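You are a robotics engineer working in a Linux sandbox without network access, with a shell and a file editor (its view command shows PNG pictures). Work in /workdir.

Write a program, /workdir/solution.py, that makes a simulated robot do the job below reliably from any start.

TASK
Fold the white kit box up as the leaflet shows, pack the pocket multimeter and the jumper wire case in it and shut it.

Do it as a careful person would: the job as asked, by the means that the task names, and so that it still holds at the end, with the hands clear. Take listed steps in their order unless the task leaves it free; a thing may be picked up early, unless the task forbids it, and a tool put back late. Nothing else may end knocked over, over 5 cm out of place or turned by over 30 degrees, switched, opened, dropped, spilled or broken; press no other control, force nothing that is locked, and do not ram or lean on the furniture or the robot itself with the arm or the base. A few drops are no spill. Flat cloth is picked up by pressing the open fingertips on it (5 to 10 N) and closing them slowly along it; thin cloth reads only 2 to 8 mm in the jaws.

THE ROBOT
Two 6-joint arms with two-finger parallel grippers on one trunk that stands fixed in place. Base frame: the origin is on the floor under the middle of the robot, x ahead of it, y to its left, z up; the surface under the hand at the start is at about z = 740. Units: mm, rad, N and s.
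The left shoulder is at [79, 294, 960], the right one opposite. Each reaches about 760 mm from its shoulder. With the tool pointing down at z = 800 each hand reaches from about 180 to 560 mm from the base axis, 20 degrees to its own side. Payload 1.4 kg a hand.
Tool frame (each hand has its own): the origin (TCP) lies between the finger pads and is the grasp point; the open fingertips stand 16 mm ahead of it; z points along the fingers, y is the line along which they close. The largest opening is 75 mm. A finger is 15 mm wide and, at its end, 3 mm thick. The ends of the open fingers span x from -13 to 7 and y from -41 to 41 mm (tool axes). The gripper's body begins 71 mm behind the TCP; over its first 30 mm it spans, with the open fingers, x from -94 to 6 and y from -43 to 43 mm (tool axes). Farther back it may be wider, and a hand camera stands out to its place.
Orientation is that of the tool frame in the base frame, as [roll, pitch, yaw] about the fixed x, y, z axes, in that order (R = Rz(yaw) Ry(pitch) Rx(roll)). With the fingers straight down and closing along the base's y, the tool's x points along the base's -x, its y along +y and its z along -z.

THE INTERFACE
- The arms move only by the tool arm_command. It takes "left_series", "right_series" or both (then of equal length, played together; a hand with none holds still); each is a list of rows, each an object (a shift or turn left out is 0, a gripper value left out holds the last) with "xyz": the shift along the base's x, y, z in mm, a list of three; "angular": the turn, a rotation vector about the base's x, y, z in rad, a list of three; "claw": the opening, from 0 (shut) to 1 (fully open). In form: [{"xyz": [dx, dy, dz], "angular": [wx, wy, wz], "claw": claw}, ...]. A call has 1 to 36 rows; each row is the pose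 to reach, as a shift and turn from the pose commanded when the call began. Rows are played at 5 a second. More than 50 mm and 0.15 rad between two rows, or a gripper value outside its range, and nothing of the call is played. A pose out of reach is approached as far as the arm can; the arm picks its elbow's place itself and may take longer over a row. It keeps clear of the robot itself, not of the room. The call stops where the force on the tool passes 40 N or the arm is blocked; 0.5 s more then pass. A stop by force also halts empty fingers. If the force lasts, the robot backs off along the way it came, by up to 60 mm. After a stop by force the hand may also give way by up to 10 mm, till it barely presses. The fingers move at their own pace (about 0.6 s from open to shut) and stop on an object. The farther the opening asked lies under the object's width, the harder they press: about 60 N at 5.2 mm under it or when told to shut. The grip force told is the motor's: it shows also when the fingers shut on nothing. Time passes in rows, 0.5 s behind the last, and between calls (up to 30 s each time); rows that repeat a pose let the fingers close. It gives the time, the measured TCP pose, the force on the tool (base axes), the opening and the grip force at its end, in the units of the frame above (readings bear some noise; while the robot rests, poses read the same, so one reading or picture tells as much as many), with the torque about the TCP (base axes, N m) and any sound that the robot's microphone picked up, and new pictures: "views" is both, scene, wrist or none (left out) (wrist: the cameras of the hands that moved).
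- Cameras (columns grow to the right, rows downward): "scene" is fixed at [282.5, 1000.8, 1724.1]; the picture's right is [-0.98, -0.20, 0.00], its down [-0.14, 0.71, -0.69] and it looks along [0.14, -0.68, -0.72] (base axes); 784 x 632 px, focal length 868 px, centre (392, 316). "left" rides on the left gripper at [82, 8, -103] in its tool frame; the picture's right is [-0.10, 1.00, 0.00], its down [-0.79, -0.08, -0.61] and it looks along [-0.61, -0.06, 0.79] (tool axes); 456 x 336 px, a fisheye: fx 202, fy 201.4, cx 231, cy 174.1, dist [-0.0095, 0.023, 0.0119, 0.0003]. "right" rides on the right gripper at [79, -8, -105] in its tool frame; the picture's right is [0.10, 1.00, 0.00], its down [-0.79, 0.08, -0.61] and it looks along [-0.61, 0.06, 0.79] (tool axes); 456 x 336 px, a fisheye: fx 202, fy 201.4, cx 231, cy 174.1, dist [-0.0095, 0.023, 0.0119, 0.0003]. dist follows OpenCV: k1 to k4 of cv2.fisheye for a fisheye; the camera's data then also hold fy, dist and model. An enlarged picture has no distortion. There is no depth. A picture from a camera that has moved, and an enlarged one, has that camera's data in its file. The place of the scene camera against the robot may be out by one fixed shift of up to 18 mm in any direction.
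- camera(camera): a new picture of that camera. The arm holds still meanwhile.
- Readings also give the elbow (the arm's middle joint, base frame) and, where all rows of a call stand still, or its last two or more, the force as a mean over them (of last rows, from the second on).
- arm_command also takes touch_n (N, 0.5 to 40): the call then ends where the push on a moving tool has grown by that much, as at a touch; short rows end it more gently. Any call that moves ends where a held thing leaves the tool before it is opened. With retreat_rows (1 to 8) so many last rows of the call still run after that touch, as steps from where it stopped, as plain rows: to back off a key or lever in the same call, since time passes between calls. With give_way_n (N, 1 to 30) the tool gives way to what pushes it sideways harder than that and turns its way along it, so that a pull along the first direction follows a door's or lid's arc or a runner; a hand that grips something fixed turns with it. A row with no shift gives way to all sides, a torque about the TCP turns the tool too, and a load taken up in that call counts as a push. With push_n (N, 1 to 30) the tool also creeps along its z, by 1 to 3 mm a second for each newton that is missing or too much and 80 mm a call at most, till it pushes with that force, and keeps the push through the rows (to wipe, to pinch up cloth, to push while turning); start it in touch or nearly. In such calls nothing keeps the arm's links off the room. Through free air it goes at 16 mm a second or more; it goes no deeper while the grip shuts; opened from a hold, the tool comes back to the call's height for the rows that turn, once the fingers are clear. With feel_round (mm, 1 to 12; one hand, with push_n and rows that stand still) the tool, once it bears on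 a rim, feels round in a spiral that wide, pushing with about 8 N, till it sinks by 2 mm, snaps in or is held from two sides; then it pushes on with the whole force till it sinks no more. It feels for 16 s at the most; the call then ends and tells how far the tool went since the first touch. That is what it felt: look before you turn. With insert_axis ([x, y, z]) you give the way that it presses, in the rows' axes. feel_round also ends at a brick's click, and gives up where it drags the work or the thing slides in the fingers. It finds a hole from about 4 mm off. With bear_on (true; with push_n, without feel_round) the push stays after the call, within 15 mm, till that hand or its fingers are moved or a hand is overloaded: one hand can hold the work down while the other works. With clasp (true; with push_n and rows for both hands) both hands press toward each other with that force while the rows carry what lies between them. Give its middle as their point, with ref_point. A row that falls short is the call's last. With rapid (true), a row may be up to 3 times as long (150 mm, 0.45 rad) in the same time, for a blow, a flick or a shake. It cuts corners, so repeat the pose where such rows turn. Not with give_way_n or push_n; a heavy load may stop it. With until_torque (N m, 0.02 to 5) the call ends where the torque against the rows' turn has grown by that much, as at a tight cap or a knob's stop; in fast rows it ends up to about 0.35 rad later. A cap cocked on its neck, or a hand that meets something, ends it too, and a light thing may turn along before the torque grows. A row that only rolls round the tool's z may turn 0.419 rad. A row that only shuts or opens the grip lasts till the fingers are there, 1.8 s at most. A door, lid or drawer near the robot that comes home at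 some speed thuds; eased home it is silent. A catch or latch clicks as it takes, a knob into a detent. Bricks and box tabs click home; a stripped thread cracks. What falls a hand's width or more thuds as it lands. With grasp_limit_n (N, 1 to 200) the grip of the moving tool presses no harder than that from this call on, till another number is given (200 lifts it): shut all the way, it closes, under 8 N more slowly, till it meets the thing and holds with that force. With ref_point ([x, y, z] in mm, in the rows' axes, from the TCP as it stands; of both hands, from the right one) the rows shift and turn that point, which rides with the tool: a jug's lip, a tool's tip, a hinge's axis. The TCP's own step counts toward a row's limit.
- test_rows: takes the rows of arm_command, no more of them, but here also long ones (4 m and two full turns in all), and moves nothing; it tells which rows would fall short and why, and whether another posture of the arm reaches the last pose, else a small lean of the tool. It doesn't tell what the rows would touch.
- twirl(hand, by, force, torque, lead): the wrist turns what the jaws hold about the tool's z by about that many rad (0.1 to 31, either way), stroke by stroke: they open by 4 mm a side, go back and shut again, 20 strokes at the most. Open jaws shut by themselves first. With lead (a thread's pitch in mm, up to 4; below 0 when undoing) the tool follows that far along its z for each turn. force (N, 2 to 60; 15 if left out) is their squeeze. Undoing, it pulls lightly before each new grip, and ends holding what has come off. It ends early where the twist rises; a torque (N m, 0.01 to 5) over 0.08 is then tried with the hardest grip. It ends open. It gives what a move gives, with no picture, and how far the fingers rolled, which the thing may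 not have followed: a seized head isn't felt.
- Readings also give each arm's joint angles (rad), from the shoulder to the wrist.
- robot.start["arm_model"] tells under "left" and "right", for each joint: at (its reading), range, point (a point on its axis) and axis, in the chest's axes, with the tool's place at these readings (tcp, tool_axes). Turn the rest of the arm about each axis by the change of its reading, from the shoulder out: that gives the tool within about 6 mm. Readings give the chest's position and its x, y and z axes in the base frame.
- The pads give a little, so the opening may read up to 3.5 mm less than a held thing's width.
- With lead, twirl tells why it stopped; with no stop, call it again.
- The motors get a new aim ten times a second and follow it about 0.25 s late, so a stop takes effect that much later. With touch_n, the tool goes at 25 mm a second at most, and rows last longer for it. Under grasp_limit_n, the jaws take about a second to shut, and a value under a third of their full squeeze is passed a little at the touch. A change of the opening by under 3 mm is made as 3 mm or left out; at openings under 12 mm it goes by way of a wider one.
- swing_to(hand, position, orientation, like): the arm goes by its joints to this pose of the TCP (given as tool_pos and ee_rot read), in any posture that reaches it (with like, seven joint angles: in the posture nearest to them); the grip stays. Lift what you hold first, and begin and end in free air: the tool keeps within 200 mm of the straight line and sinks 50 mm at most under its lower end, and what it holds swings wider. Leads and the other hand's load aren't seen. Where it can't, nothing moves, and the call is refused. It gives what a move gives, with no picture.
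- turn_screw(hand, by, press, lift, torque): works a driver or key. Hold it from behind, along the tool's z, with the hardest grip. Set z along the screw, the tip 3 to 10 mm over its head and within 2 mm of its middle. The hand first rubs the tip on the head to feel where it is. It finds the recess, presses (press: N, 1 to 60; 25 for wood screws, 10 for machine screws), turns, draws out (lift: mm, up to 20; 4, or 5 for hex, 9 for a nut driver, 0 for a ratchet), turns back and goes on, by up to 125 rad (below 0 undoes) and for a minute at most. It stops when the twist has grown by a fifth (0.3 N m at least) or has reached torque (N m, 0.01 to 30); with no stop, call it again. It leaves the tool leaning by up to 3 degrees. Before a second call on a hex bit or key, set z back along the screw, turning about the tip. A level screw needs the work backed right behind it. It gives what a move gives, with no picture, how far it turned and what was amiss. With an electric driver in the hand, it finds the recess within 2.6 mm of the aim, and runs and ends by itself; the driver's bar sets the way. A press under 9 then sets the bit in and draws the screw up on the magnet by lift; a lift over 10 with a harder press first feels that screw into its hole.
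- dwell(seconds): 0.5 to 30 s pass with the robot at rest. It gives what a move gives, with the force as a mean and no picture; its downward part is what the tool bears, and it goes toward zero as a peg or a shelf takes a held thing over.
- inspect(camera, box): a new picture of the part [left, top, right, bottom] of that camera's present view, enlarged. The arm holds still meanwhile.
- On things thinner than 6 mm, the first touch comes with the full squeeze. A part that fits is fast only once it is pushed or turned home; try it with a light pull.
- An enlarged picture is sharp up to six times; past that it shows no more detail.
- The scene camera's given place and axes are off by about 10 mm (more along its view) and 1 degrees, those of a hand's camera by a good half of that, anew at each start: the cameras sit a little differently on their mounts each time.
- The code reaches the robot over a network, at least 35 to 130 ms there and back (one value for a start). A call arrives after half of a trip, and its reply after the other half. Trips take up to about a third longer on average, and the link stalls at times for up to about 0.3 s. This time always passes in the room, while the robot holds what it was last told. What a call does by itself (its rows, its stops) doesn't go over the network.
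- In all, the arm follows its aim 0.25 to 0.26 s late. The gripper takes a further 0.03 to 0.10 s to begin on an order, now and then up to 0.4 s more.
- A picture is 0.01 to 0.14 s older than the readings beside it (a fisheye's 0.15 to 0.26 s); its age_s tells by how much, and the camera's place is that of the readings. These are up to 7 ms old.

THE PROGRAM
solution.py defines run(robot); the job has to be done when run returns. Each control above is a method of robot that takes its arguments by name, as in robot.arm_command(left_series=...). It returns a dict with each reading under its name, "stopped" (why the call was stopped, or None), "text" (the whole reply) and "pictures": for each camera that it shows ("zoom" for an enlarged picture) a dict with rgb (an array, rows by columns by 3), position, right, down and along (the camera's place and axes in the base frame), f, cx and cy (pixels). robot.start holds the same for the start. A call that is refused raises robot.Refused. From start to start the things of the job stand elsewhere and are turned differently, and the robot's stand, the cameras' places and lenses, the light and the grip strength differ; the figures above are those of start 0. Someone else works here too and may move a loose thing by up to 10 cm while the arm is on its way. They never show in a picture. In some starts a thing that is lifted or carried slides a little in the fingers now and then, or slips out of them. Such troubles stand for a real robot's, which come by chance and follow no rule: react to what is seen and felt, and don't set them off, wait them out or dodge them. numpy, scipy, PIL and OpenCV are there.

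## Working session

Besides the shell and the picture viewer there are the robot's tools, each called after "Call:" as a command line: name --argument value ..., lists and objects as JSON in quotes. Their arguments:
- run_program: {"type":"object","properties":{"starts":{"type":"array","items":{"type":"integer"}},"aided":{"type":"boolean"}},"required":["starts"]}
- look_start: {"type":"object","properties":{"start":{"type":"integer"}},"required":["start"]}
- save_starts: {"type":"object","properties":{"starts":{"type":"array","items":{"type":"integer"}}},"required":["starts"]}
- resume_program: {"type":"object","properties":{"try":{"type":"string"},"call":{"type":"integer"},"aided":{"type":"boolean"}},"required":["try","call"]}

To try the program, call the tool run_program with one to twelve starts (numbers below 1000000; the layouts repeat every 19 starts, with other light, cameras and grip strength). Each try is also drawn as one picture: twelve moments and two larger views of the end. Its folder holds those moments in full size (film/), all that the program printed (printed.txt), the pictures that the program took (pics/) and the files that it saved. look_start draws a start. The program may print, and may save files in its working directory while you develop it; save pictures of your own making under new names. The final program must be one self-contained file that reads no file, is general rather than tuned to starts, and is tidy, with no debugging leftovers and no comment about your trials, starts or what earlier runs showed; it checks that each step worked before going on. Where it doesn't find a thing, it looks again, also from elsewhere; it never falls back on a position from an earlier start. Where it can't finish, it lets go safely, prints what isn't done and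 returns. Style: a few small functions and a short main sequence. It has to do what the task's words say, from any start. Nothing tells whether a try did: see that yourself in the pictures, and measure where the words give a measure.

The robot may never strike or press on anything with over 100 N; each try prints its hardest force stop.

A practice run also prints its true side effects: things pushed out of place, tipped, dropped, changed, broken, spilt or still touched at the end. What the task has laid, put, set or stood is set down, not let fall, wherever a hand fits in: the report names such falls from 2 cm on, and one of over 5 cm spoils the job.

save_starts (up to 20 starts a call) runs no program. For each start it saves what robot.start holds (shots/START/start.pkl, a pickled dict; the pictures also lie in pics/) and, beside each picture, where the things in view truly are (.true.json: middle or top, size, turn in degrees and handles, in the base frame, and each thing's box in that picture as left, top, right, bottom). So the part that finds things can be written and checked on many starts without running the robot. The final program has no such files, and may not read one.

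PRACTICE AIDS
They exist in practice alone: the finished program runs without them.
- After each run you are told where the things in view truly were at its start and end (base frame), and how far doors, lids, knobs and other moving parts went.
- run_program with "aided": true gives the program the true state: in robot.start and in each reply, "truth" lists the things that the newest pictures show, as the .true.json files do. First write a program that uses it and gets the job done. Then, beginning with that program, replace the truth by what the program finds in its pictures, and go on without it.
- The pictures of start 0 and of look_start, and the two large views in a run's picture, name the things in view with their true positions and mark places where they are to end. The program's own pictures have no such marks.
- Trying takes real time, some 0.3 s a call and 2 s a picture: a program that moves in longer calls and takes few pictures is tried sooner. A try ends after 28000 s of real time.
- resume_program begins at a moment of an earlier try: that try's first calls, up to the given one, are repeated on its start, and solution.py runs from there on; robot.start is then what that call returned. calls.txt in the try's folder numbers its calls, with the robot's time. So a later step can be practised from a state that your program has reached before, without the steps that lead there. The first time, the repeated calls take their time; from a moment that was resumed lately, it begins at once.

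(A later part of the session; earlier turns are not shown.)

```bash
cd /workdir && cat src/a_geometry.py
```

```text
import itertools
import re
from typing import NamedTuple

import cv2
import numpy as np
from scipy.ndimage import map_coordinates
from scipy.optimize import least_squares
from scipy.spatial.distance import cdist
from scipy.spatial.transform import Rotation

X, Y, Z = np.eye(3)
TABLE = 740.0
HANDS = ('left', 'right')


class Failed(Exception):
    """A step did not work."""


# ---------------------------------------------------------------- poses

def unit(v):
    return np.asarray(v, float) / np.linalg.norm(v)


def cross(a, b):
    return np.array([a[1] * b[2] - a[2] * b[1], a[2] * b[0] - a[0] * b[2], a[0] * b[1] - a[1] * b[0]])


def rotation(vector):
    return cv2.Rodrigues(np.asarray(vector, float))[0]


def rotvec(matrix):
    return Rotation.from_matrix(matrix).as_rotvec()


def pose(axes=np.eye(3), place=(0, 0, 0)):
    T = np.eye(4)
    T[:3, :3], T[:3, 3] = axes, place
    return T


def inverse(T):
    return pose(T[:3, :3].T, -T[:3, :3].T @ T[:3, 3])


def apply(T, points):
    return np.asarray(points, float) @ T[:3, :3].T + T[:3, 3]


def shift(*offset):
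    return pose(place=offset)


def turn(axis, degrees, about=(0, 0, 0)):
    R = rotation(np.radians(degrees) * np.asarray(axis, float))
    return pose(R, about - R @ about)


def on_table(x, y, yaw):
    return shift(x, y, TABLE) @ turn(Z, yaw)


def heading(T):
    return np.degrees(np.arctan2(T[1, 0], T[0, 0]))


def blend(A, B, share):
    turned = rotation(rotvec(B[:3, :3] @ A[:3, :3].T) * share)
    return pose(turned @ A[:3, :3], A[:3, 3] + (B[:3, 3] - A[:3, 3]) * share)


def ray(degrees):
    return np.array([np.cos(np.radians(degrees)), np.sin(np.radians(degrees)), 0])


# ---------------------------------------------------------------- the arms

SIDE = {'left': 1, 'right': -1}
UPPER_ARM, FOREARM, FOREARM_BEND, WRIST_LINK, HAND_LENGTH, HAND_OFFSET = 264.0, 252.2, 0.2402, 74.1, 166.0, 44.5
JOINT_RANGE = np.array([[-2.58, 3.01], [-1.53, 2.05], [0.45, 3.05], [-1.535, 1.535], [0.04, 3.10], [-2.05, 2.05]])
JOINT_STIFFNESS = np.array([70, 70, 70, 10, 10, 10]) * 1e3  # N mm per rad
TIP = np.array([-1.5, 0, 16])  # between the fingertips, in the tool frame
WIDEST = 75.0
FIRM = 55  # a limit on the squeeze that lets the gripper use its whole strength, in N


def shoulder(hand):
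    return np.array([60, 300 * SIDE[hand], 960.0])


def joints_for(hand, T):
    """Joint angles for a tool pose. The elbow is stretched, and so out of its range, where the pose is too far."""
    x, z = T[:3, 0], T[:3, 2]
    wrist = T[:3, 3] - HAND_LENGTH * z - HAND_OFFSET * x - shoulder(hand)
    outward = unit(wrist * (1, 1, 0))
    across = cross(Z, outward)
    link = unit(z - (z @ across) * across)
    fore = wrist - WRIST_LINK * link
    reach, height = fore @ outward - 20, fore[2]
    cosine = (reach ** 2 + height ** 2 - UPPER_ARM ** 2 - FOREARM ** 2) / (2 * UPPER_ARM * FOREARM)
    elbow = np.arccos(np.clip(cosine, -1, 1))
    lift = np.arctan2(reach, height) - np.arctan2(FOREARM * np.sin(elbow), UPPER_ARM + FOREARM * np.cos(elbow))
    pitch = np.arctan2(link @ outward, link[2]) % (2 * np.pi)
    x0 = cross(across, link)
    return np.array([-SIDE[hand] * np.arctan2(outward[1], outward[0]), lift, elbow + FOREARM_BEND,
                     pitch - lift - elbow - FOREARM_BEND, np.pi / 2 + SIDE[hand] * np.arcsin(z @ across),
                     -SIDE[hand] * np.arctan2(x @ cross(z, x0), x @ x0)])


def chain(hand, q):
    """The tool pose at these joint angles, with the joints' axes and a point on each."""
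    side = SIDE[hand]
    outward = np.array([np.cos(q[0]), -side * np.sin(q[0]), 0])
    across = cross(Z, outward)
    upper, fore, link = (outward * np.sin(a) + Z * np.cos(a) for a in (q[1], q[1] + q[2] - FOREARM_BEND, q[1:4].sum()))
    points = shoulder(hand) + np.cumsum(
        [0 * Z, 20 * outward, UPPER_ARM * upper, FOREARM * fore, WRIST_LINK * link, 0 * Z], 0)
    z = link * np.sin(q[4]) - side * across * np.cos(q[4])
    x0 = cross(across, link)
    x = x0 * np.cos(q[5]) - side * cross(z, x0) * np.sin(q[5])
    T = pose(np.array([x, cross(z, x), z]).T, points[5] + HAND_LENGTH * z + HAND_OFFSET * x)
    return T, np.array([-side * Z, across, across, across, -side * x0, -side * z]), points


FINGER_BALLS = np.array([(x, radius, z, radius) for z, radius, xs in (
    (14.4, 1.6, (-7, -1.5, 4)), (6, 2.6, (-11, -4, 3)), (-3, 3.6, (-16, -7, 2.5)), (-14, 4.8, (-23, -11, 1)),
    (-27, 6.2, (-32, -16, 0)), (-42, 8, (-50, -25, -2)), (-58, 11, (-85, -65, -45, -25, -4))) for x in xs])
HAND_BALLS = np.array([(x, y, -80, 10) for x in (-85, -58, -31, -4) for y in (-34, 0, 34)]
                      + [(-44.5, 0, z, 31) for z in (-112, -140, -170)] + [(-82, 0, -100, 15), (92, 0, -115, 25)]
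                      + [(x, 0, -115, 10) for x in (0, 25, 50)])
FINGERTIP_BALLS = 24  # so many of the first balls are the part of the fingers that works on things
GRIPPER_BALLS = 2 * len(FINGER_BALLS) + len(HAND_BALLS)


def arm_fingers(width):
    finger = FINGER_BALLS + (0, width / 2, 0, 0)
    return np.hstack([finger, finger * (1, -1, 1, 1)]).reshape(-1, 4)


def arm_balls(hand, q, width):
    """The arm as balls (x, y, z, radius), from the fingertips to the shoulder."""
    T, axes, points = chain(hand, q)
    balls = np.vstack([arm_fingers(width), HAND_BALLS])
    balls[:, :3] = apply(T, balls[:, :3])
    motor = SIDE[hand] * axes[4]
    links = [(*points[4] + 42 * motor, 33), (*points[4] + 65 * motor, 33),
             (*(points[3] + points[4]) / 2 + 38 * motor, 30), (*points[3], 40), (*points[2], 50)]
    links += [(*points[3] + (points[2] - points[3]) * s, 36) for s in (0.16, 0.32, 0.48, 0.64, 0.8)]
    links += [(*points[2] + (points[1] - points[2]) * s, 38) for s in (0.2, 0.4, 0.6)]
    return np.vstack([balls, links])


class Block(NamedTuple):
    name: str
    frame: np.ndarray
    low: tuple
    high: tuple

    def gaps(self, balls):
        local = (balls[:, :3] - self.frame[:3, 3]) @ self.frame[:3, :3]
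        beyond = np.maximum(self.low - local, local - self.high)
        return np.linalg.norm(np.maximum(beyond, 0), axis=1) + np.minimum(beyond.max(1), 0) - balls[:, 3]


STAND = (Block('beam', pose(), (-110, -430, 700), (140, 430, 893)), Block('pole', pose(), (-90, -40, 0), (-10, 40, 1800)))
TABLE_TOP = Block('table', pose(), (0, -2000, 0), (2000, 2000, TABLE))


# ---------------------------------------------------------------- the box
# Its frame lies under the middle of the base: y points to the lid, x to the right side.

CARD = 3.0


def mirrored(outline):
    return [(-x, y) for x, y in outline[::-1]]


def symmetric(half):
    return half + mirrored(half)


class Panel(NamedTuple):
    parent: str
    axis: tuple
    pivot: tuple
    outline: list


SIDE_WALL = [(96.6, -78.2), (143.5, -78.2), (143.5, 78.2), (96.6, 78.2)]
FRONT_EAR = [(98.8, -78.2), (98.8, -137.1), (131.0, -137.1), (141.4, -116.5), (141.4, -78.2)]
BACK_EAR = [(99.5, 78.2), (141.5, 78.2), (141.5, 112.7), (131.2, 132.4), (99.5, 132.4)]
WING = [(91.8, 134.8), (98.3, 136), (106.7, 141.2), (113.6, 149), (122.4, 163.3), (129.9, 178.5), (129.9, 259.9),
        (91.8, 275.3)]
SLOT = [(34.7, -76.8), (70.9, -76.8), (70.9, -72.5), (34.7, -72.5)]
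PANELS = {
    'base': Panel(None, None, None, symmetric([(96.6, -81.6), (96.6, 81.6)])),
    'right side': Panel('base', -Y, (96.6, 0), SIDE_WALL),
    'left side': Panel('base', Y, (-96.6, 0), mirrored(SIDE_WALL)),
    'right front ear': Panel('right side', -X, (96.6, -78.2), FRONT_EAR),
    'left front ear': Panel('left side', -X, (-96.6, -78.2), mirrored(FRONT_EAR)),
    'right back ear': Panel('right side', X, (96.6, 78.2), BACK_EAR),
    'left back ear': Panel('left side', X, (-96.6, 78.2), mirrored(BACK_EAR)),
    'front wall': Panel('base', -X, (0, -81.6), symmetric([(97, -128.5), (97, -81.6)])),
    'wall top': Panel('front wall', -X, (0, -128.5), symmetric([(93, -135.3), (93, -128.5)])),
    'inner wall': Panel('wall top', -X, (0, -135.3), symmetric(
        [(35.5, -179), (37, -182), (69, -182), (70.5, -179), (89.7, -179), (92.8, -135.3)])),
    'back wall': Panel('base', X, (0, 81.6), symmetric([(96.4, 81.6), (96.4, 128.7)])),
    'lid': Panel('back wall', X, (0, 128.7), symmetric([(92.5, 128.7), (92.5, 281.7)])),
    'right lid wing': Panel('lid', -Y, (91.8, 281.7), WING),
    'left lid wing': Panel('lid', Y, (-91.8, 281.7), mirrored(WING)),
    'lid flap': Panel('lid', X, (0, 281.7), symmetric([(86.5, 281.7), (75, 320)])),
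}


class Box:
    """Where the box lies and how far each crease is folded, in degrees."""

    def __init__(self, frame, angles=None):
        self.frame = frame
        self.angles = {**dict.fromkeys(list(PANELS)[1:], 0.0), **(angles or {})}
        self.frames = {'base': frame}
        for name, angle in self.angles.items():
            panel = PANELS[name]
            self.frames[name] = self.frames[panel.parent] @ turn(panel.axis, angle, np.r_[panel.pivot, CARD / 2])

    def folded(self, angles):
        return Box(self.frame, {**self.angles, **angles})

    def crease(self, name):
        """A crease's frame: x runs out along the unfolded panel, y is the way it folds, z is its axis."""
        panel = PANELS[name]
        return self.frames[panel.parent] @ pose(np.array([cross(Z, panel.axis), Z, panel.axis]).T,
                                                (*panel.pivot, CARD / 2))

    def blocks(self, moving=()):
        """The panels as obstacles, but for the moving ones and what hangs on them."""
        left_out, blocks = set(moving), []
        for name, panel in PANELS.items():
            if name in left_out or panel.parent in left_out:
                left_out.add(name)
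            else:
                blocks.append(Block(name, self.frames[name], (*np.min(panel.outline, 0), 0),
                                    (*np.max(panel.outline, 0), CARD)))
        return blocks
```

```bash
cd /workdir && cat src/b_motion.py
```

```text
# ---------------------------------------------------------------- moving

class Step(NamedTuple):
    """Where a hand is truly to be, how wide open, and with what force it is to push there."""
    pose: np.ndarray
    width: float
    force: np.ndarray = np.zeros(3)
    at: np.ndarray = TIP

    def moved(self, offset):
        return self._replace(pose=shift(*offset) @ self.pose)

    def lifted(self, height):
        return Step(shift(0, 0, height) @ self.pose, self.width, at=self.at)

    def back(self, distance):
        return Step(self.pose @ shift(0, 0, -distance), self.width)

    def toward(self, other, share):
        return Step(blend(self.pose, other.pose, share),
                    *(a + (b - a) * share for a, b in zip(self[1:], other[1:])))


def other(hand):
    return HANDS[hand == 'left']


def parked(hand):
    return Step(chain(hand, np.array([-0.6, 0.0, 1.55, 1.3, np.pi / 2, 0]))[0], WIDEST)


def stride(A, B, pace):
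    """How many rows it takes from one pose to the next at so many mm a row."""
    angle = np.linalg.norm(rotvec(B[:3, :3] @ A[:3, :3].T))
    return max(np.linalg.norm(B[:3, 3] - A[:3, 3]), 310 * angle) / pace


class Arm:
    def __init__(self, hand, reply):
        self.hand = hand
        self.offsets = np.zeros(6)  # true joint angles less those read
        self.read(reply)
        self.command = self.reading
        self.step = Step(self.reading, WIDEST)

    def read(self, reply):
        turned = Rotation.from_euler('xyz', reply[self.hand + '_ee_rot']).as_matrix()
        self.reading = pose(turned, reply[self.hand + '_tool_pos'])
        self.width = reply[self.hand + '_gripper_width']

    @property
    def pose(self):
        return chain(self.hand, joints_for(self.hand, self.reading) + self.offsets)[0]

    def aim(self, step):
        """The joint angles to command so that the soft arm rests at the step's pose under the step's force."""
        q = joints_for(self.hand, step.pose)
        T, axes, points = chain(self.hand, q)
        torques = np.cross(axes, apply(T, step.at) - points) @ step.force
        return q - self.offsets + torques / JOINT_STIFFNESS

    def command_for(self, step):
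        return chain(self.hand, self.aim(step))[0]

    def postures(self, steps):
        """The joint angles at the steps: as they truly will be, and as they are commanded."""
        return np.array([[joints_for(self.hand, step.pose) for step in steps], [self.aim(step) for step in steps]])

    def bulk(self, steps, postures=None):
        return np.array([[arm_balls(self.hand, q, step.width) for q, step in zip(angles, steps)]
                         for angles in (self.postures(steps) if postures is None else postures)])


class Rig:
    """The robot's two arms and what they must keep clear of."""

    def __init__(self, robot):
        self.robot = robot
        self.arms = {hand: Arm(hand, robot.start) for hand in HANDS}
        self.box = None
        self.things = {}

    def note(self, reply):
        for arm in self.arms.values():
            arm.read(reply)
        self.reply = reply
        for l in reply['text'].split('\n'):
            if not re.match('left|right|chest|time|stopped', l): debug('TEXT', l[:150])
        return reply

    def wait(self, seconds):
        self.note(self.robot.dwell(seconds=seconds))

    def play(self, hand, steps, pace=10, rest=0, squeeze=None):
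        """Lead a hand through the steps at so many mm a row. Returns what a stop has left of them."""
        arm, rows = self.arms[hand], []
        last, command = arm.step, arm.command
        for step in steps:
            count = int(max(stride(last.pose, step.pose, pace), stride(command, arm.command_for(step), pace))) + 1
            for i in range(count):
                between = last.toward(step, (i + 1) / count)
                aim = arm.command_for(between)
                parts = int(stride(command, aim, 45)) + 1
                rows += [(blend(command, aim, (k + 1) / parts), between) for k in range(parts)]
                command = aim
            last = step
        rows += rows[-1:] * rest
        options = {'grasp_limit_n': squeeze} if squeeze else {}
        for first in range(0, len(rows), 36):
            part = rows[first:first + 36]
            series = [{'xyz': (T[:3, 3] - arm.command[:3, 3]).tolist(),
                       'angular': rotvec(T[:3, :3] @ arm.command[:3, :3].T).tolist(),
                       'claw': float(np.clip(step.width / WIDEST, 0, 1))} for T, step in part]
            reply = self.note(self.robot.arm_command(**{hand + '_series': series}, **options))
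            arm.command, arm.step = part[-1]
            if reply['stopped'] or 'out of reach' in reply['text']:
                debug('STOP', (reply['stopped'] or '')[:200], [l for l in reply['text'].split('\n') if 'reach' in l])
                row = re.search(r'row (\d+)', reply['stopped'] or '')
                left = [step for _, step in rows[first + (min(int(row[1]), len(part)) - 1 if row else 0):]]
                arm.command, arm.step = arm.reading, Step(arm.pose, left[0].width)
                return left
        return []

    def move(self, hand, steps, **options):
        """As play, but it takes the way up again after a jolt."""
        for _ in range(3):
            steps = self.play(hand, steps, **options)
            if not steps:
                return
        raise Failed(f'the {hand} hand is held up')

    def grip(self, hand, width, squeeze=FIRM):
        self.move(hand, [self.arms[hand].step._replace(width=width)], rest=2, squeeze=squeeze)
        return self.arms[hand].width

    def clearance(self, hand, steps, box=None, moving=(), working=True, mate=None, but=()):
        """The least room, in mm, that the arm has at these steps from its joints' ends and from all around."""
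        arm, rest = self.arms[hand], self.arms[other(hand)]
        postures = arm.postures(steps)
        angles = postures.reshape(-1, 6)
        room = {'joints': 150 * np.minimum(angles - JOINT_RANGE[:, 0], JOINT_RANGE[:, 1] - angles).min()}
        if room['joints'] > -10:
            both = arm.bulk(steps, postures)
            for balls, theirs in zip(both, rest.bulk([rest.step]) if mate is None else mate):
                balls, theirs = (b[:, FINGERTIP_BALLS:].reshape(-1, 4) for b in (balls, theirs))
                apart = cdist(balls[:, :3], theirs[:, :3]) - balls[:, 3:] - theirs[:, 3]
                room['arm'] = min(room.get('arm', 99), apart.min() - 8)
                room['stand'] = min(room.get('stand', 99), *(block.gaps(balls).min() - 12 for block in STAND))
            bulk = both[0, :, FINGERTIP_BALLS if working else 0:].reshape(-1, 4)
            for block in [TABLE_TOP] + (box or self.box).blocks(moving):
                room[block.name] = 2 * block.gaps(bulk).min()
            for name, block in self.things.items():
                if name not in but:
                    room[name] = block.gaps(both[0].reshape(-1, 4)).min() - 8
        self.tightest = min(room, key=room.get)
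        return room[self.tightest]

    def alone(self, hand, steps, **options):
        """The clearance with the other arm parked."""
        return self.clearance(hand, steps, mate=self.arms[other(hand)].bulk([parked(other(hand))]), **options)

    def travel(self, hand, goal, but=()):
        """Bring a hand to a step through free air, by the lowest way that has room enough."""
        start = self.arms[hand].step._replace(force=np.zeros(3))
        ends = min(self.clearance(hand, [start, goal], working=False, but=but), 16)
        home = joints_for(hand, parked(hand).pose)
        ways = []
        for lift, homeward in itertools.product((0, 50, 100, 150), (0, 0.3, 0.6, 1)):
            a, b = (joints_for(hand, step.moved(lift * Z).pose) for step in (start, goal))
            middle = (a + b) / 2 * (1 - homeward) + home * homeward
            arc = [a + (middle - a) * s for s in np.arange(6) / 6] + [middle + (b - middle) * s for s in np.arange(7) / 6]
            way = [Step(chain(hand, q)[0], goal.width) for q in arc]
            way = [start.moved(lift / 2 * Z)] + way + [goal.moved(lift / 2 * Z), goal]
            ways.append((lift + 200 * homeward, way))
        best = None
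        for _, way in sorted(ways, key=lambda w: w[0]):
            room = self.clearance(hand, way, working=False, but=but)
            if best is None or room > best[0]:
                best = room, way, self.tightest
            if room > ends - 2:
                break
        if best[0] < 5: debug('travel', hand, best[0], best[2])
        self.move(hand, thinned([start] + best[1], 40), pace=42)

    def park(self, hand):
        if stride(self.arms[hand].step.pose, parked(hand).pose, 10) > 1:
            self.travel(hand, parked(hand))


def thinned(steps, pace):
    """The steps after the first, without those that lie less than a row apart."""
    kept = steps[:1]
    for step, following in zip(steps[1:], steps[2:]):
        if stride(kept[-1].pose, following.pose, pace) > 1:
            kept.append(step)
    return kept[1:] + steps[-1:]


def best_of(what, options, room_of):
    """The option that leaves the most room, less what it costs. Options are pairs of cost and choice."""
    best = (-np.inf, None, None)
    for cost, option in sorted(options, key=lambda pair: pair[0]):
        if 20 - cost <= best[0]:
            break
        room = room_of(option)
        merit = np.interp(room, (-100, -2, 0, 6, 20), (-2000, -1000, -30, 6, 20)) - cost
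        if merit > best[0]:
            best = merit, room, option
    debug('plan', what, describe(best[2]), room_of(best[2]), RIG[0].tightest)
    if best[1] < -2:
        raise Failed(f'no room to {what}')
    return best[2]
```

```bash
cd /workdir && cat src/d_folding.py
```

```text
# ---------------------------------------------------------------- folding

class Grasp(NamedTuple):
    """A way to come at a panel: with which hand, where along its crease, slanted how far and which way round."""
    hand: str
    along: float
    skew: float
    flip: int

    def step(self, crease, point, lean, width, finger=0, force=np.zeros(3)):
        """The fingers parallel to a panel folded by lean, with a fingertip (1 inner, -1 outer, 0 both) at the point."""
        out, slant = ray(lean), ray(self.skew)
        z = -out * slant[0] + Z * slant[1]
        x = self.flip * (out * slant[1] + Z * slant[0])
        axes = np.array([x, cross(z, x), z]).T
        tip = np.array([np.interp(x @ out, (-0.1, 0.1), (5, -8)) if abs(self.skew) < 45 else -1.5, finger * width / 2 * (axes[:, 1] @ ray(lean + 90)), 16])
        return Step(crease @ pose(axes, point + self.along * Z - axes @ tip), width, force, tip)

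    def astride(self, crease, angle, radius, width, force=np.zeros(3)):
        return self.step(crease, radius * ray(angle), angle, width, force=force)


def grasps(hands, alongs, skews, cheap_skew=8):
    middle = np.mean(alongs)
    return [(skew / cheap_skew + abs(along - middle) / 30, Grasp(hand, along, sign * skew, -sign))
            for hand in hands for along in alongs for skew in skews for sign in (1, -1)]


def pointing(azimuth, tilt, roll):
    """Tool axes: the fingers point down, with the wrist tilted toward the azimuth."""
    return (turn(ray(azimuth + 90), tilt) @ turn(Z, azimuth + roll) @ turn(Y, 180))[:3, :3]


def touching(axes, point, toward, width=0, force=0):
    """The step in which the shut fingertips, coming along `toward`, touch a face at the point and push on it."""
    corners = np.array([(x, y, 16) for x in (-8, 5) for y in (-3, 3)])
    reach = corners @ axes.T @ toward
    tip = corners[reach > reach.max() - 1].mean(0)
    return Step(pose(axes, point - axes @ tip), width, force * toward, tip)


def holds(rig, hand, force=23):
    """Ways for a hand to press the base down, leaning out of the other hand's way."""
    away = heading(rig.box.frame) + 90 * SIDE[hand]
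    return [((45 - tilt) / 5 + abs(swing) / 15 + abs(abs(roll) - 90) / 15 + abs(x) / 30 + abs(y - 50) / 30,
             touching(pointing(away + swing, tilt, roll), apply(rig.box.frame, (x, y, CARD)), -Z, force=force))
            for swing in (0, -30, 30) for tilt in (45, 35, 25) for roll in (90, -90, 55, -55, 125, -125)
            for x in (0, -45, 45) for y in ((50,) if hand == 'left' else (-25, 0, 25))]


def hold(rig, hand, work, box=None):
    """A hand presses the base down where it leaves room for the other hand's steps."""
    arm, mate = rig.arms[hand], rig.arms[other(hand)].bulk(work)
    if arm.step.force[2] < -10 and rig.clearance(hand, [arm.step], box, mate=mate) > 4:
        return
    step = best_of('hold the box', holds(rig, hand), lambda s: min(
        rig.clearance(hand, [s], box, mate=mate), rig.alone(hand, [s, s.lifted(60)])))
    let_go(rig, hand)
    if rig.clearance(hand, [step, step.lifted(60)]) < 20:
        rig.park(other(hand))
    bear(rig, hand, step)


def bear(rig, hand, step):
    rig.travel(hand, step.lifted(60))
    rig.move(hand, [step.lifted(10)], pace=20, squeeze=FIRM)
    rig.move(hand, [step._replace(force=step.force / 8)], pace=4)
    rig.move(hand, [step], pace=16)


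def let_go(rig, hand):
    step = rig.arms[hand].step
    if step.force.any():
        rig.move(hand, [step.lifted(0), step.lifted(60)], pace=20)


def nip(rig, name, depth, alongs, hands=HANDS, inset=16):
    """Raise a flat panel's edge off the table: one finger pins the card inside the crease, the other lifts the edge."""
    crease = rig.box.crease(name)
    width = min(depth + inset + 7, WIDEST)
    pin = np.array([-inset, CARD / 2, 0])

    def steps(grasp):
        down = grasp.step(crease, pin, 87.2, width, 1)
        pressed = [down._replace(force=-force * Z, at=down.at * (1, share, 1)) for force, share in ((3, 0), (18, 0.55))]
        rocked = [grasp.step(crease, pin, lean, width - 8, 1, -18 * Z) for lean in (88, 91, 100, 110, 119)]
        return [down.lifted(50), down.lifted(10)] + pressed + rocked

    grasp = best_of('raise the ' + name, grasps(hands, alongs, (0, 12, 24), 2), lambda g: (
        rig.alone if len(hands) > 1 else rig.clearance)(g.hand, steps(g)))
    hand, (above, near, touching, pressing, *rocked) = grasp.hand, steps(grasp)
    if len(hands) > 1:
        rig.park(other(hand))
    rig.travel(hand, above)
    rig.move(hand, [near], pace=20)
    stages = [(touching, 4), (pressing, 14), (pressing._replace(width=0), 14)]
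    stages += [(step._replace(width=0), pace) for step, pace in zip(rocked, (3, 3, 9, 9, 7))]
    arm = rig.arms[hand]
    held = all(not rig.play(hand, [step], pace=pace, squeeze=10) and arm.width > depth - 15 for step, pace in stages)
    if held:
        rig.wait(5)
    peek(rig, 'rocked', hand)
    last = arm.step._replace(width=min(arm.width + 8, WIDEST))
    rig.play(hand, [last], squeeze=FIRM)
    rig.move(hand, [last.lifted(0), last.lifted(50)], pace=20)
    return held


def pinching(grasp, crease, depth, now, lean=84):
    """Steps that take a raised edge between the jaws: the outer pad carries it up while they close."""
    bite = min(depth * ray(now)[1], 15)
    ready = grasp.step(crease, depth * ray(now) - (bite + 1.5) * ray(lean) + 9 * X, lean, 56, -1)
    closing, down = [], -3 * Z * (bite < 15)
    for width in (32, 20, 11, 3):
        angle = max(now, lean - np.degrees(np.arctan2(width - 3, bite)))
        step = grasp.step(crease, depth * ray(angle) - bite * ray(lean) - ray(lean + 90), lean, width, -1, down * (width > 11))
        closing.append(step._replace(width=0))
    return [ready.back(55), ready.back(10), ready._replace(force=down)], closing, depth - bite


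def pinch(rig, hand, opened, closing):
    rig.travel(hand, opened[0])
    rig.move(hand, opened[1:2], pace=20)
    rig.move(hand, opened[2:], pace=4)
    rig.move(hand, closing[:1], pace=50, squeeze=14)
    rig.wait(1.5)
    rig.move(hand, closing[1:], pace=4)
    held = rig.grip(hand, 0)
    peek(rig, 'gripped', hand)
    return 1 < held < 7


def swinging(grasp, crease, start, end, radius, force=0 * Z):
    return [grasp.astride(crease, angle, radius, 0, force) for angle in np.linspace(start, end, 2 + int(abs(end - start) / 10))]


def bend(rig, name, depth, alongs, hands=HANDS, force=27):
    """Take a raised panel between the jaws and crease it far enough over that it springs back to about upright."""
    crease, now = rig.box.crease(name), rig.box.angles[name]

    def steps(grasp):
        opened, closing, radius = pinching(grasp, crease, depth, now)
        over = swinging(grasp, crease, 85, 126, radius)
        pressed = [grasp.step(crease, radius * ray(angle) + CARD / 2 * ray(angle - 90), lean, width, -1,
                              crease[:3, :3] @ (-5, -push, 0))
                   for angle, lean, width, push in ((139, 122, 14, 12), (146, 112, 20, 20), (153, 108, 22, force))]
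        return opened, closing, over + [over[-1]._replace(force=-10 * Z)], pressed, pressed[1::-1] + over[:0:-1]

    grasp = best_of('bend the ' + name, grasps(hands, alongs, (0, 15, 25, 35)), lambda g: rig.alone(
        g.hand, sum(steps(g), [])[::2], moving=[name]))
    hand, (opened, closing, over, down, back) = grasp.hand, steps(grasp)
    rig.park(other(hand))
    pinch(rig, hand, opened, closing)
    rig.move(hand, over, pace=20)
    for st in down:
        rig.move(hand, [st], pace=14)
        peek(rig, 'down', hand)
    rig.wait(10)
    peek(rig, 'peak', hand)
    rig.move(hand, back[:3], pace=10, rest=2)
    rig.move(hand, back[3:], pace=20)
    rig.grip(hand, 30)
    rig.move(hand, [rig.arms[hand].step.back(50)], pace=20)


def twisting(grasp, crease, now, start, peak, radius):
    """Steps that take a panel between the jaws from the end of its crease, and roll it round that."""
    opened = grasp.step(crease, radius * ray(now), start, 44)
    over = swinging(grasp, crease, start, peak, radius, 0 * Z)
    back = swinging(grasp, crease, peak, 0.58 * peak, radius, 0 * Z)
    loose = back[-1]._replace(width=24)
    return [opened.back(35), opened], over, back, [loose, loose.back(35)]


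def twist(rig, hand, name, options, steps, moving):
    choice = best_of('fold the ' + name, options, lambda c: rig.alone(hand, sum(steps(c), [])[::2], moving=moving))
    coming, over, back, leaving = steps(choice)
    hold(rig, other(hand), coming + over[::2] + leaving)
    rig.travel(hand, coming[0])
    rig.move(hand, coming[1:], pace=15)
    rig.move(hand, over[:1], pace=5, rest=3, squeeze=FIRM)
    peek(rig, 'gripped', hand)
    rig.move(hand, over[1:], pace=25)
    rig.wait(6)
    peek(rig, 'peak', hand)
    rig.move(hand, back, pace=25)
    rig.move(hand, leaving[:1], rest=2)
    rig.move(hand, leaving[1:], pace=20)


def fold_ear(rig, hand, name):
    side, now = PANELS[name].parent, rig.box.angles[name]
    up = np.sign(rig.box.crease(name)[2, 2])
    crease = rig.box.folded({side: 87}).crease(name)

    def steps(choice):
        grasp, ahead, peak = choice
        return twisting(grasp, crease, now, now + ahead, peak, 39)

    options = [(abs(slant) / 5 + ahead / 4 + (peak < 150) * 20 + (150 - peak) / 4,
                (Grasp(hand, 27 * up, -up * (90 + slant), flip), ahead, peak))
               for slant in (0, -15, 15) for flip in (1, -1) for ahead in (0, 20, 40) for peak in (150, 135, 120, 90)
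               if peak > 1.7 * now + 10]
    twist(rig, hand, name, options, steps, [side])


def carry(rig, name, goal, hands=HANDS):
    """Take the box by a standing wall and slide it to the goal."""
    angle = rig.box.angles[name]
    way = [Box(blend(rig.box.frame, goal, share), rig.box.angles) for share in np.linspace(0, 1, 5)]

    def steps(grasp):
        return [grasp.astride(box.crease(name), angle, 25, 0) for box in way]

    def room(grasp):
        first, *_, last = steps(grasp)
        return min(rig.alone(grasp.hand, [step._replace(width=44), step.back(50)], box=box, moving=[name])
                   for step, box in ((first, way[0]), (last, way[-1])))

    grasp = best_of('move the box', grasps(hands, (-35, 0, 35), (0, 15, 25, 35)), room)
    hand, (first, *rest) = grasp.hand, steps(grasp)
    rig.park(other(hand))
    rig.travel(hand, first._replace(width=44).back(50))
    rig.move(hand, [first._replace(width=44)], pace=15)
    rig.grip(hand, 0)
    rig.move(hand, rest, pace=12, rest=1)
    rig.grip(hand, 30)
    rig.move(hand, [rig.arms[hand].step.back(50)], pace=20)
    rig.box = way[-1]


def rolled(box, wall, top):
    """The box with its front wall at one angle, and another shared by the two creases at that wall's top."""
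    return box.folded({'front wall': wall, 'wall top': top / 2, 'inner wall': top / 2})


def raise_front(rig):
    """Take the inner wall by its edge and draw the front wall up against the ears."""
    box, crease = rig.box, rig.box.crease('wall top')
    edge = apply(inverse(crease) @ box.frames['inner wall'], (0, -179, CARD / 2))
    now, depth = np.degrees(np.arctan2(edge[1], edge[0])), np.hypot(*edge[:2])

    def steps(grasp):
        opened, closing, radius = pinching(grasp, crease, depth, now)

        def at(wall, top, force):
            return grasp.astride(rolled(box, wall, top).crease('inner wall'), top / 2, radius - 3, 0, force)

        up = [at(wall, 82 - wall * 0.8, wall / 25 * box.frame[:3, :3] @ (0, ray(wall)[1], ray(wall)[0]))
              for wall in np.linspace(0, 88, 8)]
        return opened, closing, up, [at(70, 14, 0 * Z), at(54, 14, 0 * Z)]

    grasp = best_of('raise the front wall', grasps(['right'], (-15, 0, 15), (0, 15, 25)), lambda g: rig.clearance(
        'right', sum(steps(g), [])[::2], moving=['front wall']))
    opened, closing, up, back = steps(grasp)
    pinch(rig, 'right', opened, closing)
    rig.move('right', up, pace=12)
    rig.wait(6)
    peek(rig, 'peak', 'right')
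    rig.move('right', back, pace=12)
    rig.grip('right', 30)
    rig.move('right', [rig.arms['right'].step.back(50)], pace=20)


def roll_over(rig):
    """One finger rolls the inner wall over the ears, the other backs the front wall; then they squeeze both."""
    box, crease = rig.box, rig.box.crease('front wall')
    wall, top = box.angles['front wall'], box.angles['wall top'] + box.angles['inner wall']

    def steps(grasp):
        def at(inward, height, width, lean=90, push=(0, 0)):
            return grasp.step(crease, np.array([-inward, height, 0]), lean, width, 1, crease[:3, :3] @ (-push[0], -push[1], 0))

        def behind(wall, off, lean):
            inner = inverse(crease) @ rolled(box, wall, top).crease('inner wall')
            outward, height, _ = apply(inner, (28, -off, 0))
            return at(-outward, height, 56, lean)

        near = behind(wall, 20, 75)
        over = [behind(wall, 5, 75), behind(70, 3, 85), behind(90, 0, 90)]
        over += [at(28, 63, 56, push=(1, 4)), at(30, 48, 56, push=(1, 6)), at(29, 36, 48, push=(0, 7))]
        down = [at(24, 26, 28, push=(0, 7)), at(16, 12, 19, push=(0, 5)), at(8, 8, 11, push=(0, 2))]
        return [near.back(60), near], over, [step._replace(width=0) for step in down]

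    def room(grasp):
        way = sum(steps(grasp), [])
        return min(rig.clearance('right', way[:-1], moving=['front wall']),
                   max(rig.clearance('left', [s], rolled(box, 90, 180), mate=rig.arms['right'].bulk(way[-1:])) for _, s in props(rig)[::5]))

    grasp = best_of('roll the wall over', grasps(['right'], (-45, 0, 45), (0, 12, 24), 3), room)
    coming, over, squeezing = steps(grasp)
    rig.travel('right', coming[0])
    rig.move('right', coming[1:], pace=20)
    rig.move('right', over, pace=10)
    peek(rig, 'over', 'right')
    rig.move('right', squeezing[:1], pace=10, rest=3, squeeze=10)
    peek(rig, 'light', 'right')
    rig.move('right', squeezing[1:], pace=6, rest=6, squeeze=FIRM)
    peek(rig, 'down', 'right')
    rig.move('right', [squeezing[-1]._replace(force=-15 * Z)], pace=14)
    peek(rig, 'squeezed', 'right')
    rig.box = rolled(box, 90, 180)
    save(rig, 'squeezed')


def props(rig, opening=14):
    """Ways for the left hand to stand one fingertip on the base, with the other against the inner wall."""
    options = []
    for swing, tilt, roll, x in itertools.product((0, -20, 20), (45, 55, 35), (90, -90), (0, -45, 45)):
        axes = pointing(heading(rig.box.frame) + 90 + swing, tilt, roll)
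        corners = np.array([(a, b * (opening / 2 + 3), 16) for a in (-8, 5) for b in (-1, 1)])
        local = corners @ axes.T @ rig.box.frame[:3, :3]
        lowest = corners[np.argsort(local[:, 2])[:2]].mean(0)
        place = apply(rig.box.frame, (x, -73.3 - local[:, 1].min(), CARD - local[:, 2].min()))
        options.append((abs(swing) / 5 + abs(tilt - 45) / 3, Step(pose(axes, place), opening, -20 * Z, lowest)))
    return options


def prop(rig):
    inward = rig.box.frame[:3, 1]
    step = best_of('prop the inner wall', props(rig), lambda s: rig.clearance('left', [s, s.lifted(8).moved(30 * inward)]))
    held = rig.arms['left'].step
    rig.move('left', [held.lifted(0), held.lifted(25)], pace=20)
    rig.travel('left', step.lifted(25).moved(50 * inward))
    rig.move('left', [step.lifted(6).moved(12 * inward)], pace=15)
    rig.move('left', [step.lifted(4)._replace(force=-3 * inward)], pace=4)
    peek(rig, 'against', 'left')
    rig.move('left', [step._replace(force=-3 * inward - 3 * Z)], pace=4)
    rig.move('left', [step._replace(force=-3 * inward + step.force)], pace=16)
    peek(rig, 'propped', 'left')


def press_home(rig):
    """Press on the front wall's top till its tabs click into the base."""
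    loose = rig.arms['right'].step.lifted(0)._replace(width=40)
    rig.move('right', [loose], rest=2, squeeze=FIRM)
    peek(rig, 'loose', 'right')
    rig.move('right', [loose.lifted(75)], pace=20)
    yaw = heading(rig.box.frame)
    options = [(tilt / 3 + abs(x) / 30 + abs(abs(roll) - 90) / 10,
                Step(pose(axes, apply(rig.box.frame, (x, -76, 53)) - axes @ TIP), 0, -28 * Z))
               for tilt, azimuth in ((0, 0), (15, -45), (15, -135), (25, 180), (25, 0)) for roll in (90, -90, 55, -55, 125, -125) for x in (0, -45, 45)
               for axes in [(turn(ray(yaw + azimuth + 90), tilt) @ turn(Z, yaw + roll) @ turn(Y, 180))[:3, :3]]]
    step = best_of('press the wall home', options, lambda s: rig.clearance('right', [s, s.lifted(30)]))
    rig.travel('right', step.lifted(30))
    rig.move('right', [step.lifted(8)], pace=10)
    peek(rig, 'above', 'right')
    rig.move('right', [step._replace(force=-3 * Z)], pace=4)
    rig.move('right', [step._replace(force=-22 * Z)], pace=14)
    peek(rig, f'press', 'right')
    for w in (18, 22, 26):
        rig.move('left', [rig.arms['left'].step._replace(width=w)], rest=3)
        peek(rig, f'push', 'left')
    rig.move('right', [step._replace(force=-30 * Z)], pace=14)
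    peek(rig, f'press', 'right')
    let_go(rig, 'right')


def raise_lid(rig):
    """Take the lid by its flap and draw the back wall up against the ears."""
    box = rig.box

    def steps(grasp):
        opened, closing, radius = pinching(grasp, box.crease('lid flap'), 38.3, box.angles['lid flap'])

        def at(wall, lid, flap, force=0):
            crease = box.folded({'back wall': wall, 'lid': lid}).crease('lid flap')
            return grasp.astride(crease, flap, radius, 0, force * crease[:3, 1])

        up = [at(wall, wall / 12, 84 - wall * 1.1, wall / 90) for wall in np.linspace(0, 90, 10)] + [at(90, 26, -15, 1)]
        return opened, closing, up, [at(75, 18, -10), at(54, 15, 0)]

    grasp = best_of('raise the lid', grasps(['left'], (-30, 0, 30), (0, 15, 25)), lambda g: rig.alone(
        'left', sum(steps(g), [])[::2], moving=['back wall']))
    opened, closing, up, back = steps(grasp)
    hold(rig, 'right', up, box.folded({'back wall': 90, 'lid': 26}))
    pinch(rig, 'left', opened, closing)
    rig.move('left', up, pace=20)
    rig.wait(6)
    peek(rig, 'peak', 'left')
    rig.move('left', back, pace=20)
    rig.grip('left', 30)
    rig.move('left', [rig.arms['left'].step.back(40)], pace=20)


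def fold_wing(rig, name):
    box, now = rig.box, rig.box.angles[name]
    wall, lid = box.angles['back wall'], box.angles['lid']
    up = np.sign(box.crease(name)[2, 2])

    def steps(choice):
        grasp, ahead, lift, peak = choice

        def at(angle, share):
            raised = min(wall + lift * share, 90)
            crease = box.folded({'back wall': raised, 'lid': lid + wall + lift * share - raised}).crease(name)
            return grasp.astride(crease, angle, 30, 0)

        opened = grasp.step(box.crease(name), 30 * ray(now), now + ahead, 50)
        over = [at(now + ahead + (peak - now - ahead) * share, share) for share in np.linspace(0, 1, 11)]
        back = [at(peak - 0.42 * peak * share, 1 - share) for share in np.linspace(0, 1, 6)]
        loose = back[-1]._replace(width=24)
        return [opened.back(40), opened], over, back, [loose, loose.back(40)]

    options = [(abs(slant) / 5 + ahead / 4 + abs(lift) / 8 + (peak < 145) * 20 + (145 - peak) / 4,
                (Grasp('left', -40 * up, -up * (90 + slant), flip), ahead, lift, peak))
               for slant in (0, -10, -20) for flip in (1, -1) for ahead in (0, 20, 40) for lift in (0, 15, 30)
               for peak in (145, 90) if peak > 1.7 * now + 10]
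    twist(rig, 'left', name, options, steps, [name])
```

Call:
resume_program --try "053_start15" --call 334 --aided true

```text
start 15: the program crashed; ended at 671 s after 1 calls; force stops 0; side effects: none; picture: runs/055_start15/film.png
truly, at the start (base frame, mm): white kit box middle [408.0, 105.0, 741.0], turned 5.0 degrees; pocket multimeter middle [339.0, -268.0, 751.0], turned -165.0 degrees; white kit box inside top [408.0, 107.0, 743.0], turned 5.0 degrees; jumper wire case middle [467.0, -211.0, 749.0], turned 131.0 degrees; white kit box inner wall middle [421.0, -53.0, 741.0], turned to 0.0 degrees (shut 90.0, open 0.0); white kit box wall top middle [419.0, -26.0, 741.0], turned to -0.0 degrees (shut 90.0, open 0.0); white kit box left front ear middle [297.0, -12.0, 741.0], turned to -0.0 degrees (shut 90.0, open 0.0); white kit box lid flap middle [383.0, 405.0, 741.0], turned to 0.0 degrees (shut 90.0, open 0.0); white kit box front wall middle [417.0, 0.0, 741.0], turned to -0.0 degrees (shut 90.0, open 0.0); white kit box left lid wing middle [281.0, 304.0, 741.0], turned to 0.0 degrees (shut 90.0, open 0.0); white kit box lid middle [391.0, 310.0, 741.0], turned to 0.0 degrees (shut 90.0, open 0.0); white kit box right front ear middle [537.0, 8.0, 741.0], turned to -0.0 degrees (shut 90.0, open 0.0); white kit box left back ear middle [280.0, 200.0, 741.0], turned to 0.0 degrees (shut 90.0, open 0.0); white kit box left side middle [288.0, 95.0, 741.0], turned to 0.0 degrees (shut 90.0, open 0.0); white kit box right lid wing middle [501.0, 322.0, 741.0], turned to 0.0 degrees (shut 90.0, open 0.0); white kit box back wall middle [399.0, 210.0, 741.0], turned to -0.0 degrees (shut 90.0, open 0.0)
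truly, at the end (base frame, mm): white kit box middle [361.0, 93.0, 742.0], turned 0.0 degrees; pocket multimeter middle [339.0, -268.0, 751.0], turned -165.0 degrees; white kit box inside top [361.0, 95.0, 743.0], turned 0.0 degrees; jumper wire case middle [467.0, -211.0, 749.0], turned 131.0 degrees; white kit box wall top middle [360.0, 14.0, 789.0], turned to 78.6 degrees (shut 90.0, open 0.0); white kit box left front ear middle [293.0, 15.0, 766.0], turned to 89.6 degrees (shut 90.0, open 0.0); white kit box inner wall middle [360.0, 18.0, 767.0], turned to 100.4 degrees (shut 90.0, open 0.0); white kit box front wall middle [360.0, 11.0, 765.0], turned to 89.5 degrees (shut 90.0, open 0.0); white kit box left side middle [264.0, 93.0, 765.0], turned to 88.8 degrees (shut 90.0, open 0.0); white kit box right side middle [458.0, 93.0, 765.0], turned to 88.8 degrees (shut 90.0, open 0.0); white kit box left back ear middle [247.0, 192.0, 765.0], turned to -40.3 degrees (shut 90.0, open 0.0); white kit box back wall middle [361.0, 198.0, 742.0], turned to -0.2 degrees (shut 90.0, open 0.0); white kit box right back ear middle [476.0, 190.0, 765.0], turned to -42.8 degrees (shut 90.0, open 0.0); white kit box lid middle [361.0, 298.0, 741.0], turned to 0.1 degrees (shut 90.0, open 0.0); white kit box left lid wing middle [251.0, 302.0, 742.0], turned to 0.2 degrees (shut 90.0, open 0.0); white kit box right lid wing middle [471.0, 301.0, 742.0], turned to 0.5 degrees (shut 90.0, open 0.0)
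truly, parts that move: white kit box inner wall turns from 90 (shut) to 0 (open) degrees: 0 at the start, 0 to 100.4 on the way, 100.4 at the end; white kit box wall top turns from 90 (shut) to 0 (open) degrees: -0 at the start, -0 to 78.6 on the way, 78.6 at the end; white kit box left front ear turns from 90 (shut) to 0 (open) degrees: -0 at the start, -0 to 89.6 on the way, 89.6 at the end; white kit box lid flap turns from 90 (shut) to 0 (open) degrees: 0 at the start, 0 to 0 on the way, 0 at the end; white kit box front wall turns from 90 (shut) to 0 (open) degrees: -0 at the start, -0 to 89.5 on the way, 89.5 at the end; white kit box left lid wing turns from 90 (shut) to 0 (open) degrees: 0 at the start, 0 to 0.2 on the way, 0.2 at the end; white kit box lid turns from 90 (shut) to 0 (open) degrees: 0 at the start, 0 to 0.1 on the way, 0.1 at the end; white kit box right front ear turns from 90 (shut) to 0 (open) degrees: -0 at the start, -0 to -0 on the way, -0 at the end
[671.0] start 361,93,-0.1 rs=89 ls=89 lfe=90 rbe=-43 lbe=-40 fw=90 wt=79 iw=100
plan fold the left back ear left -27.0 75.0 -1 40 150 31.2 stand
plan hold the box z[-0.35, 0.61, -0.71] x[-0.51, -0.76, -0.41] -2.5 inner wall
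Traceback (most recent call last):
  File "solution.py", line 8, in run
    if rig.box.angles[e]<80: fold_ear(rig,'left',e); see(rig,'-->'); sim(rig,**{k:88})
                             ~~~~~~~~^^^^^^^^^^^^^^
  File "/workdir/src/d_folding.py", line 206, in fold_ear
    twist(rig, hand, name, options, steps, [side])
    ~~~~~^^^^^^^^^^^^^^^^^^^^^^^^^^^^^^^^^^^^^^^^^
  File "/workdir/src/d_folding.py", line 180, in twist
    hold(rig, other(hand), coming + over[::2] + leaving)
    ~~~~^^^^^^^^^^^^^^^^^^^^^^^^^^^^^^^^^^^^^^^^^^^^^^^^
  File "/workdir/src/d_folding.py", line 58, in hold
    step = best_of('hold the box', holds(rig, hand), lambda s: min(
  File "/workdir/src/b_motion.py", line 213, in best_of
    raise Failed(f'no room to {what}')
<run_path>.Failed: no room to hold the box
```

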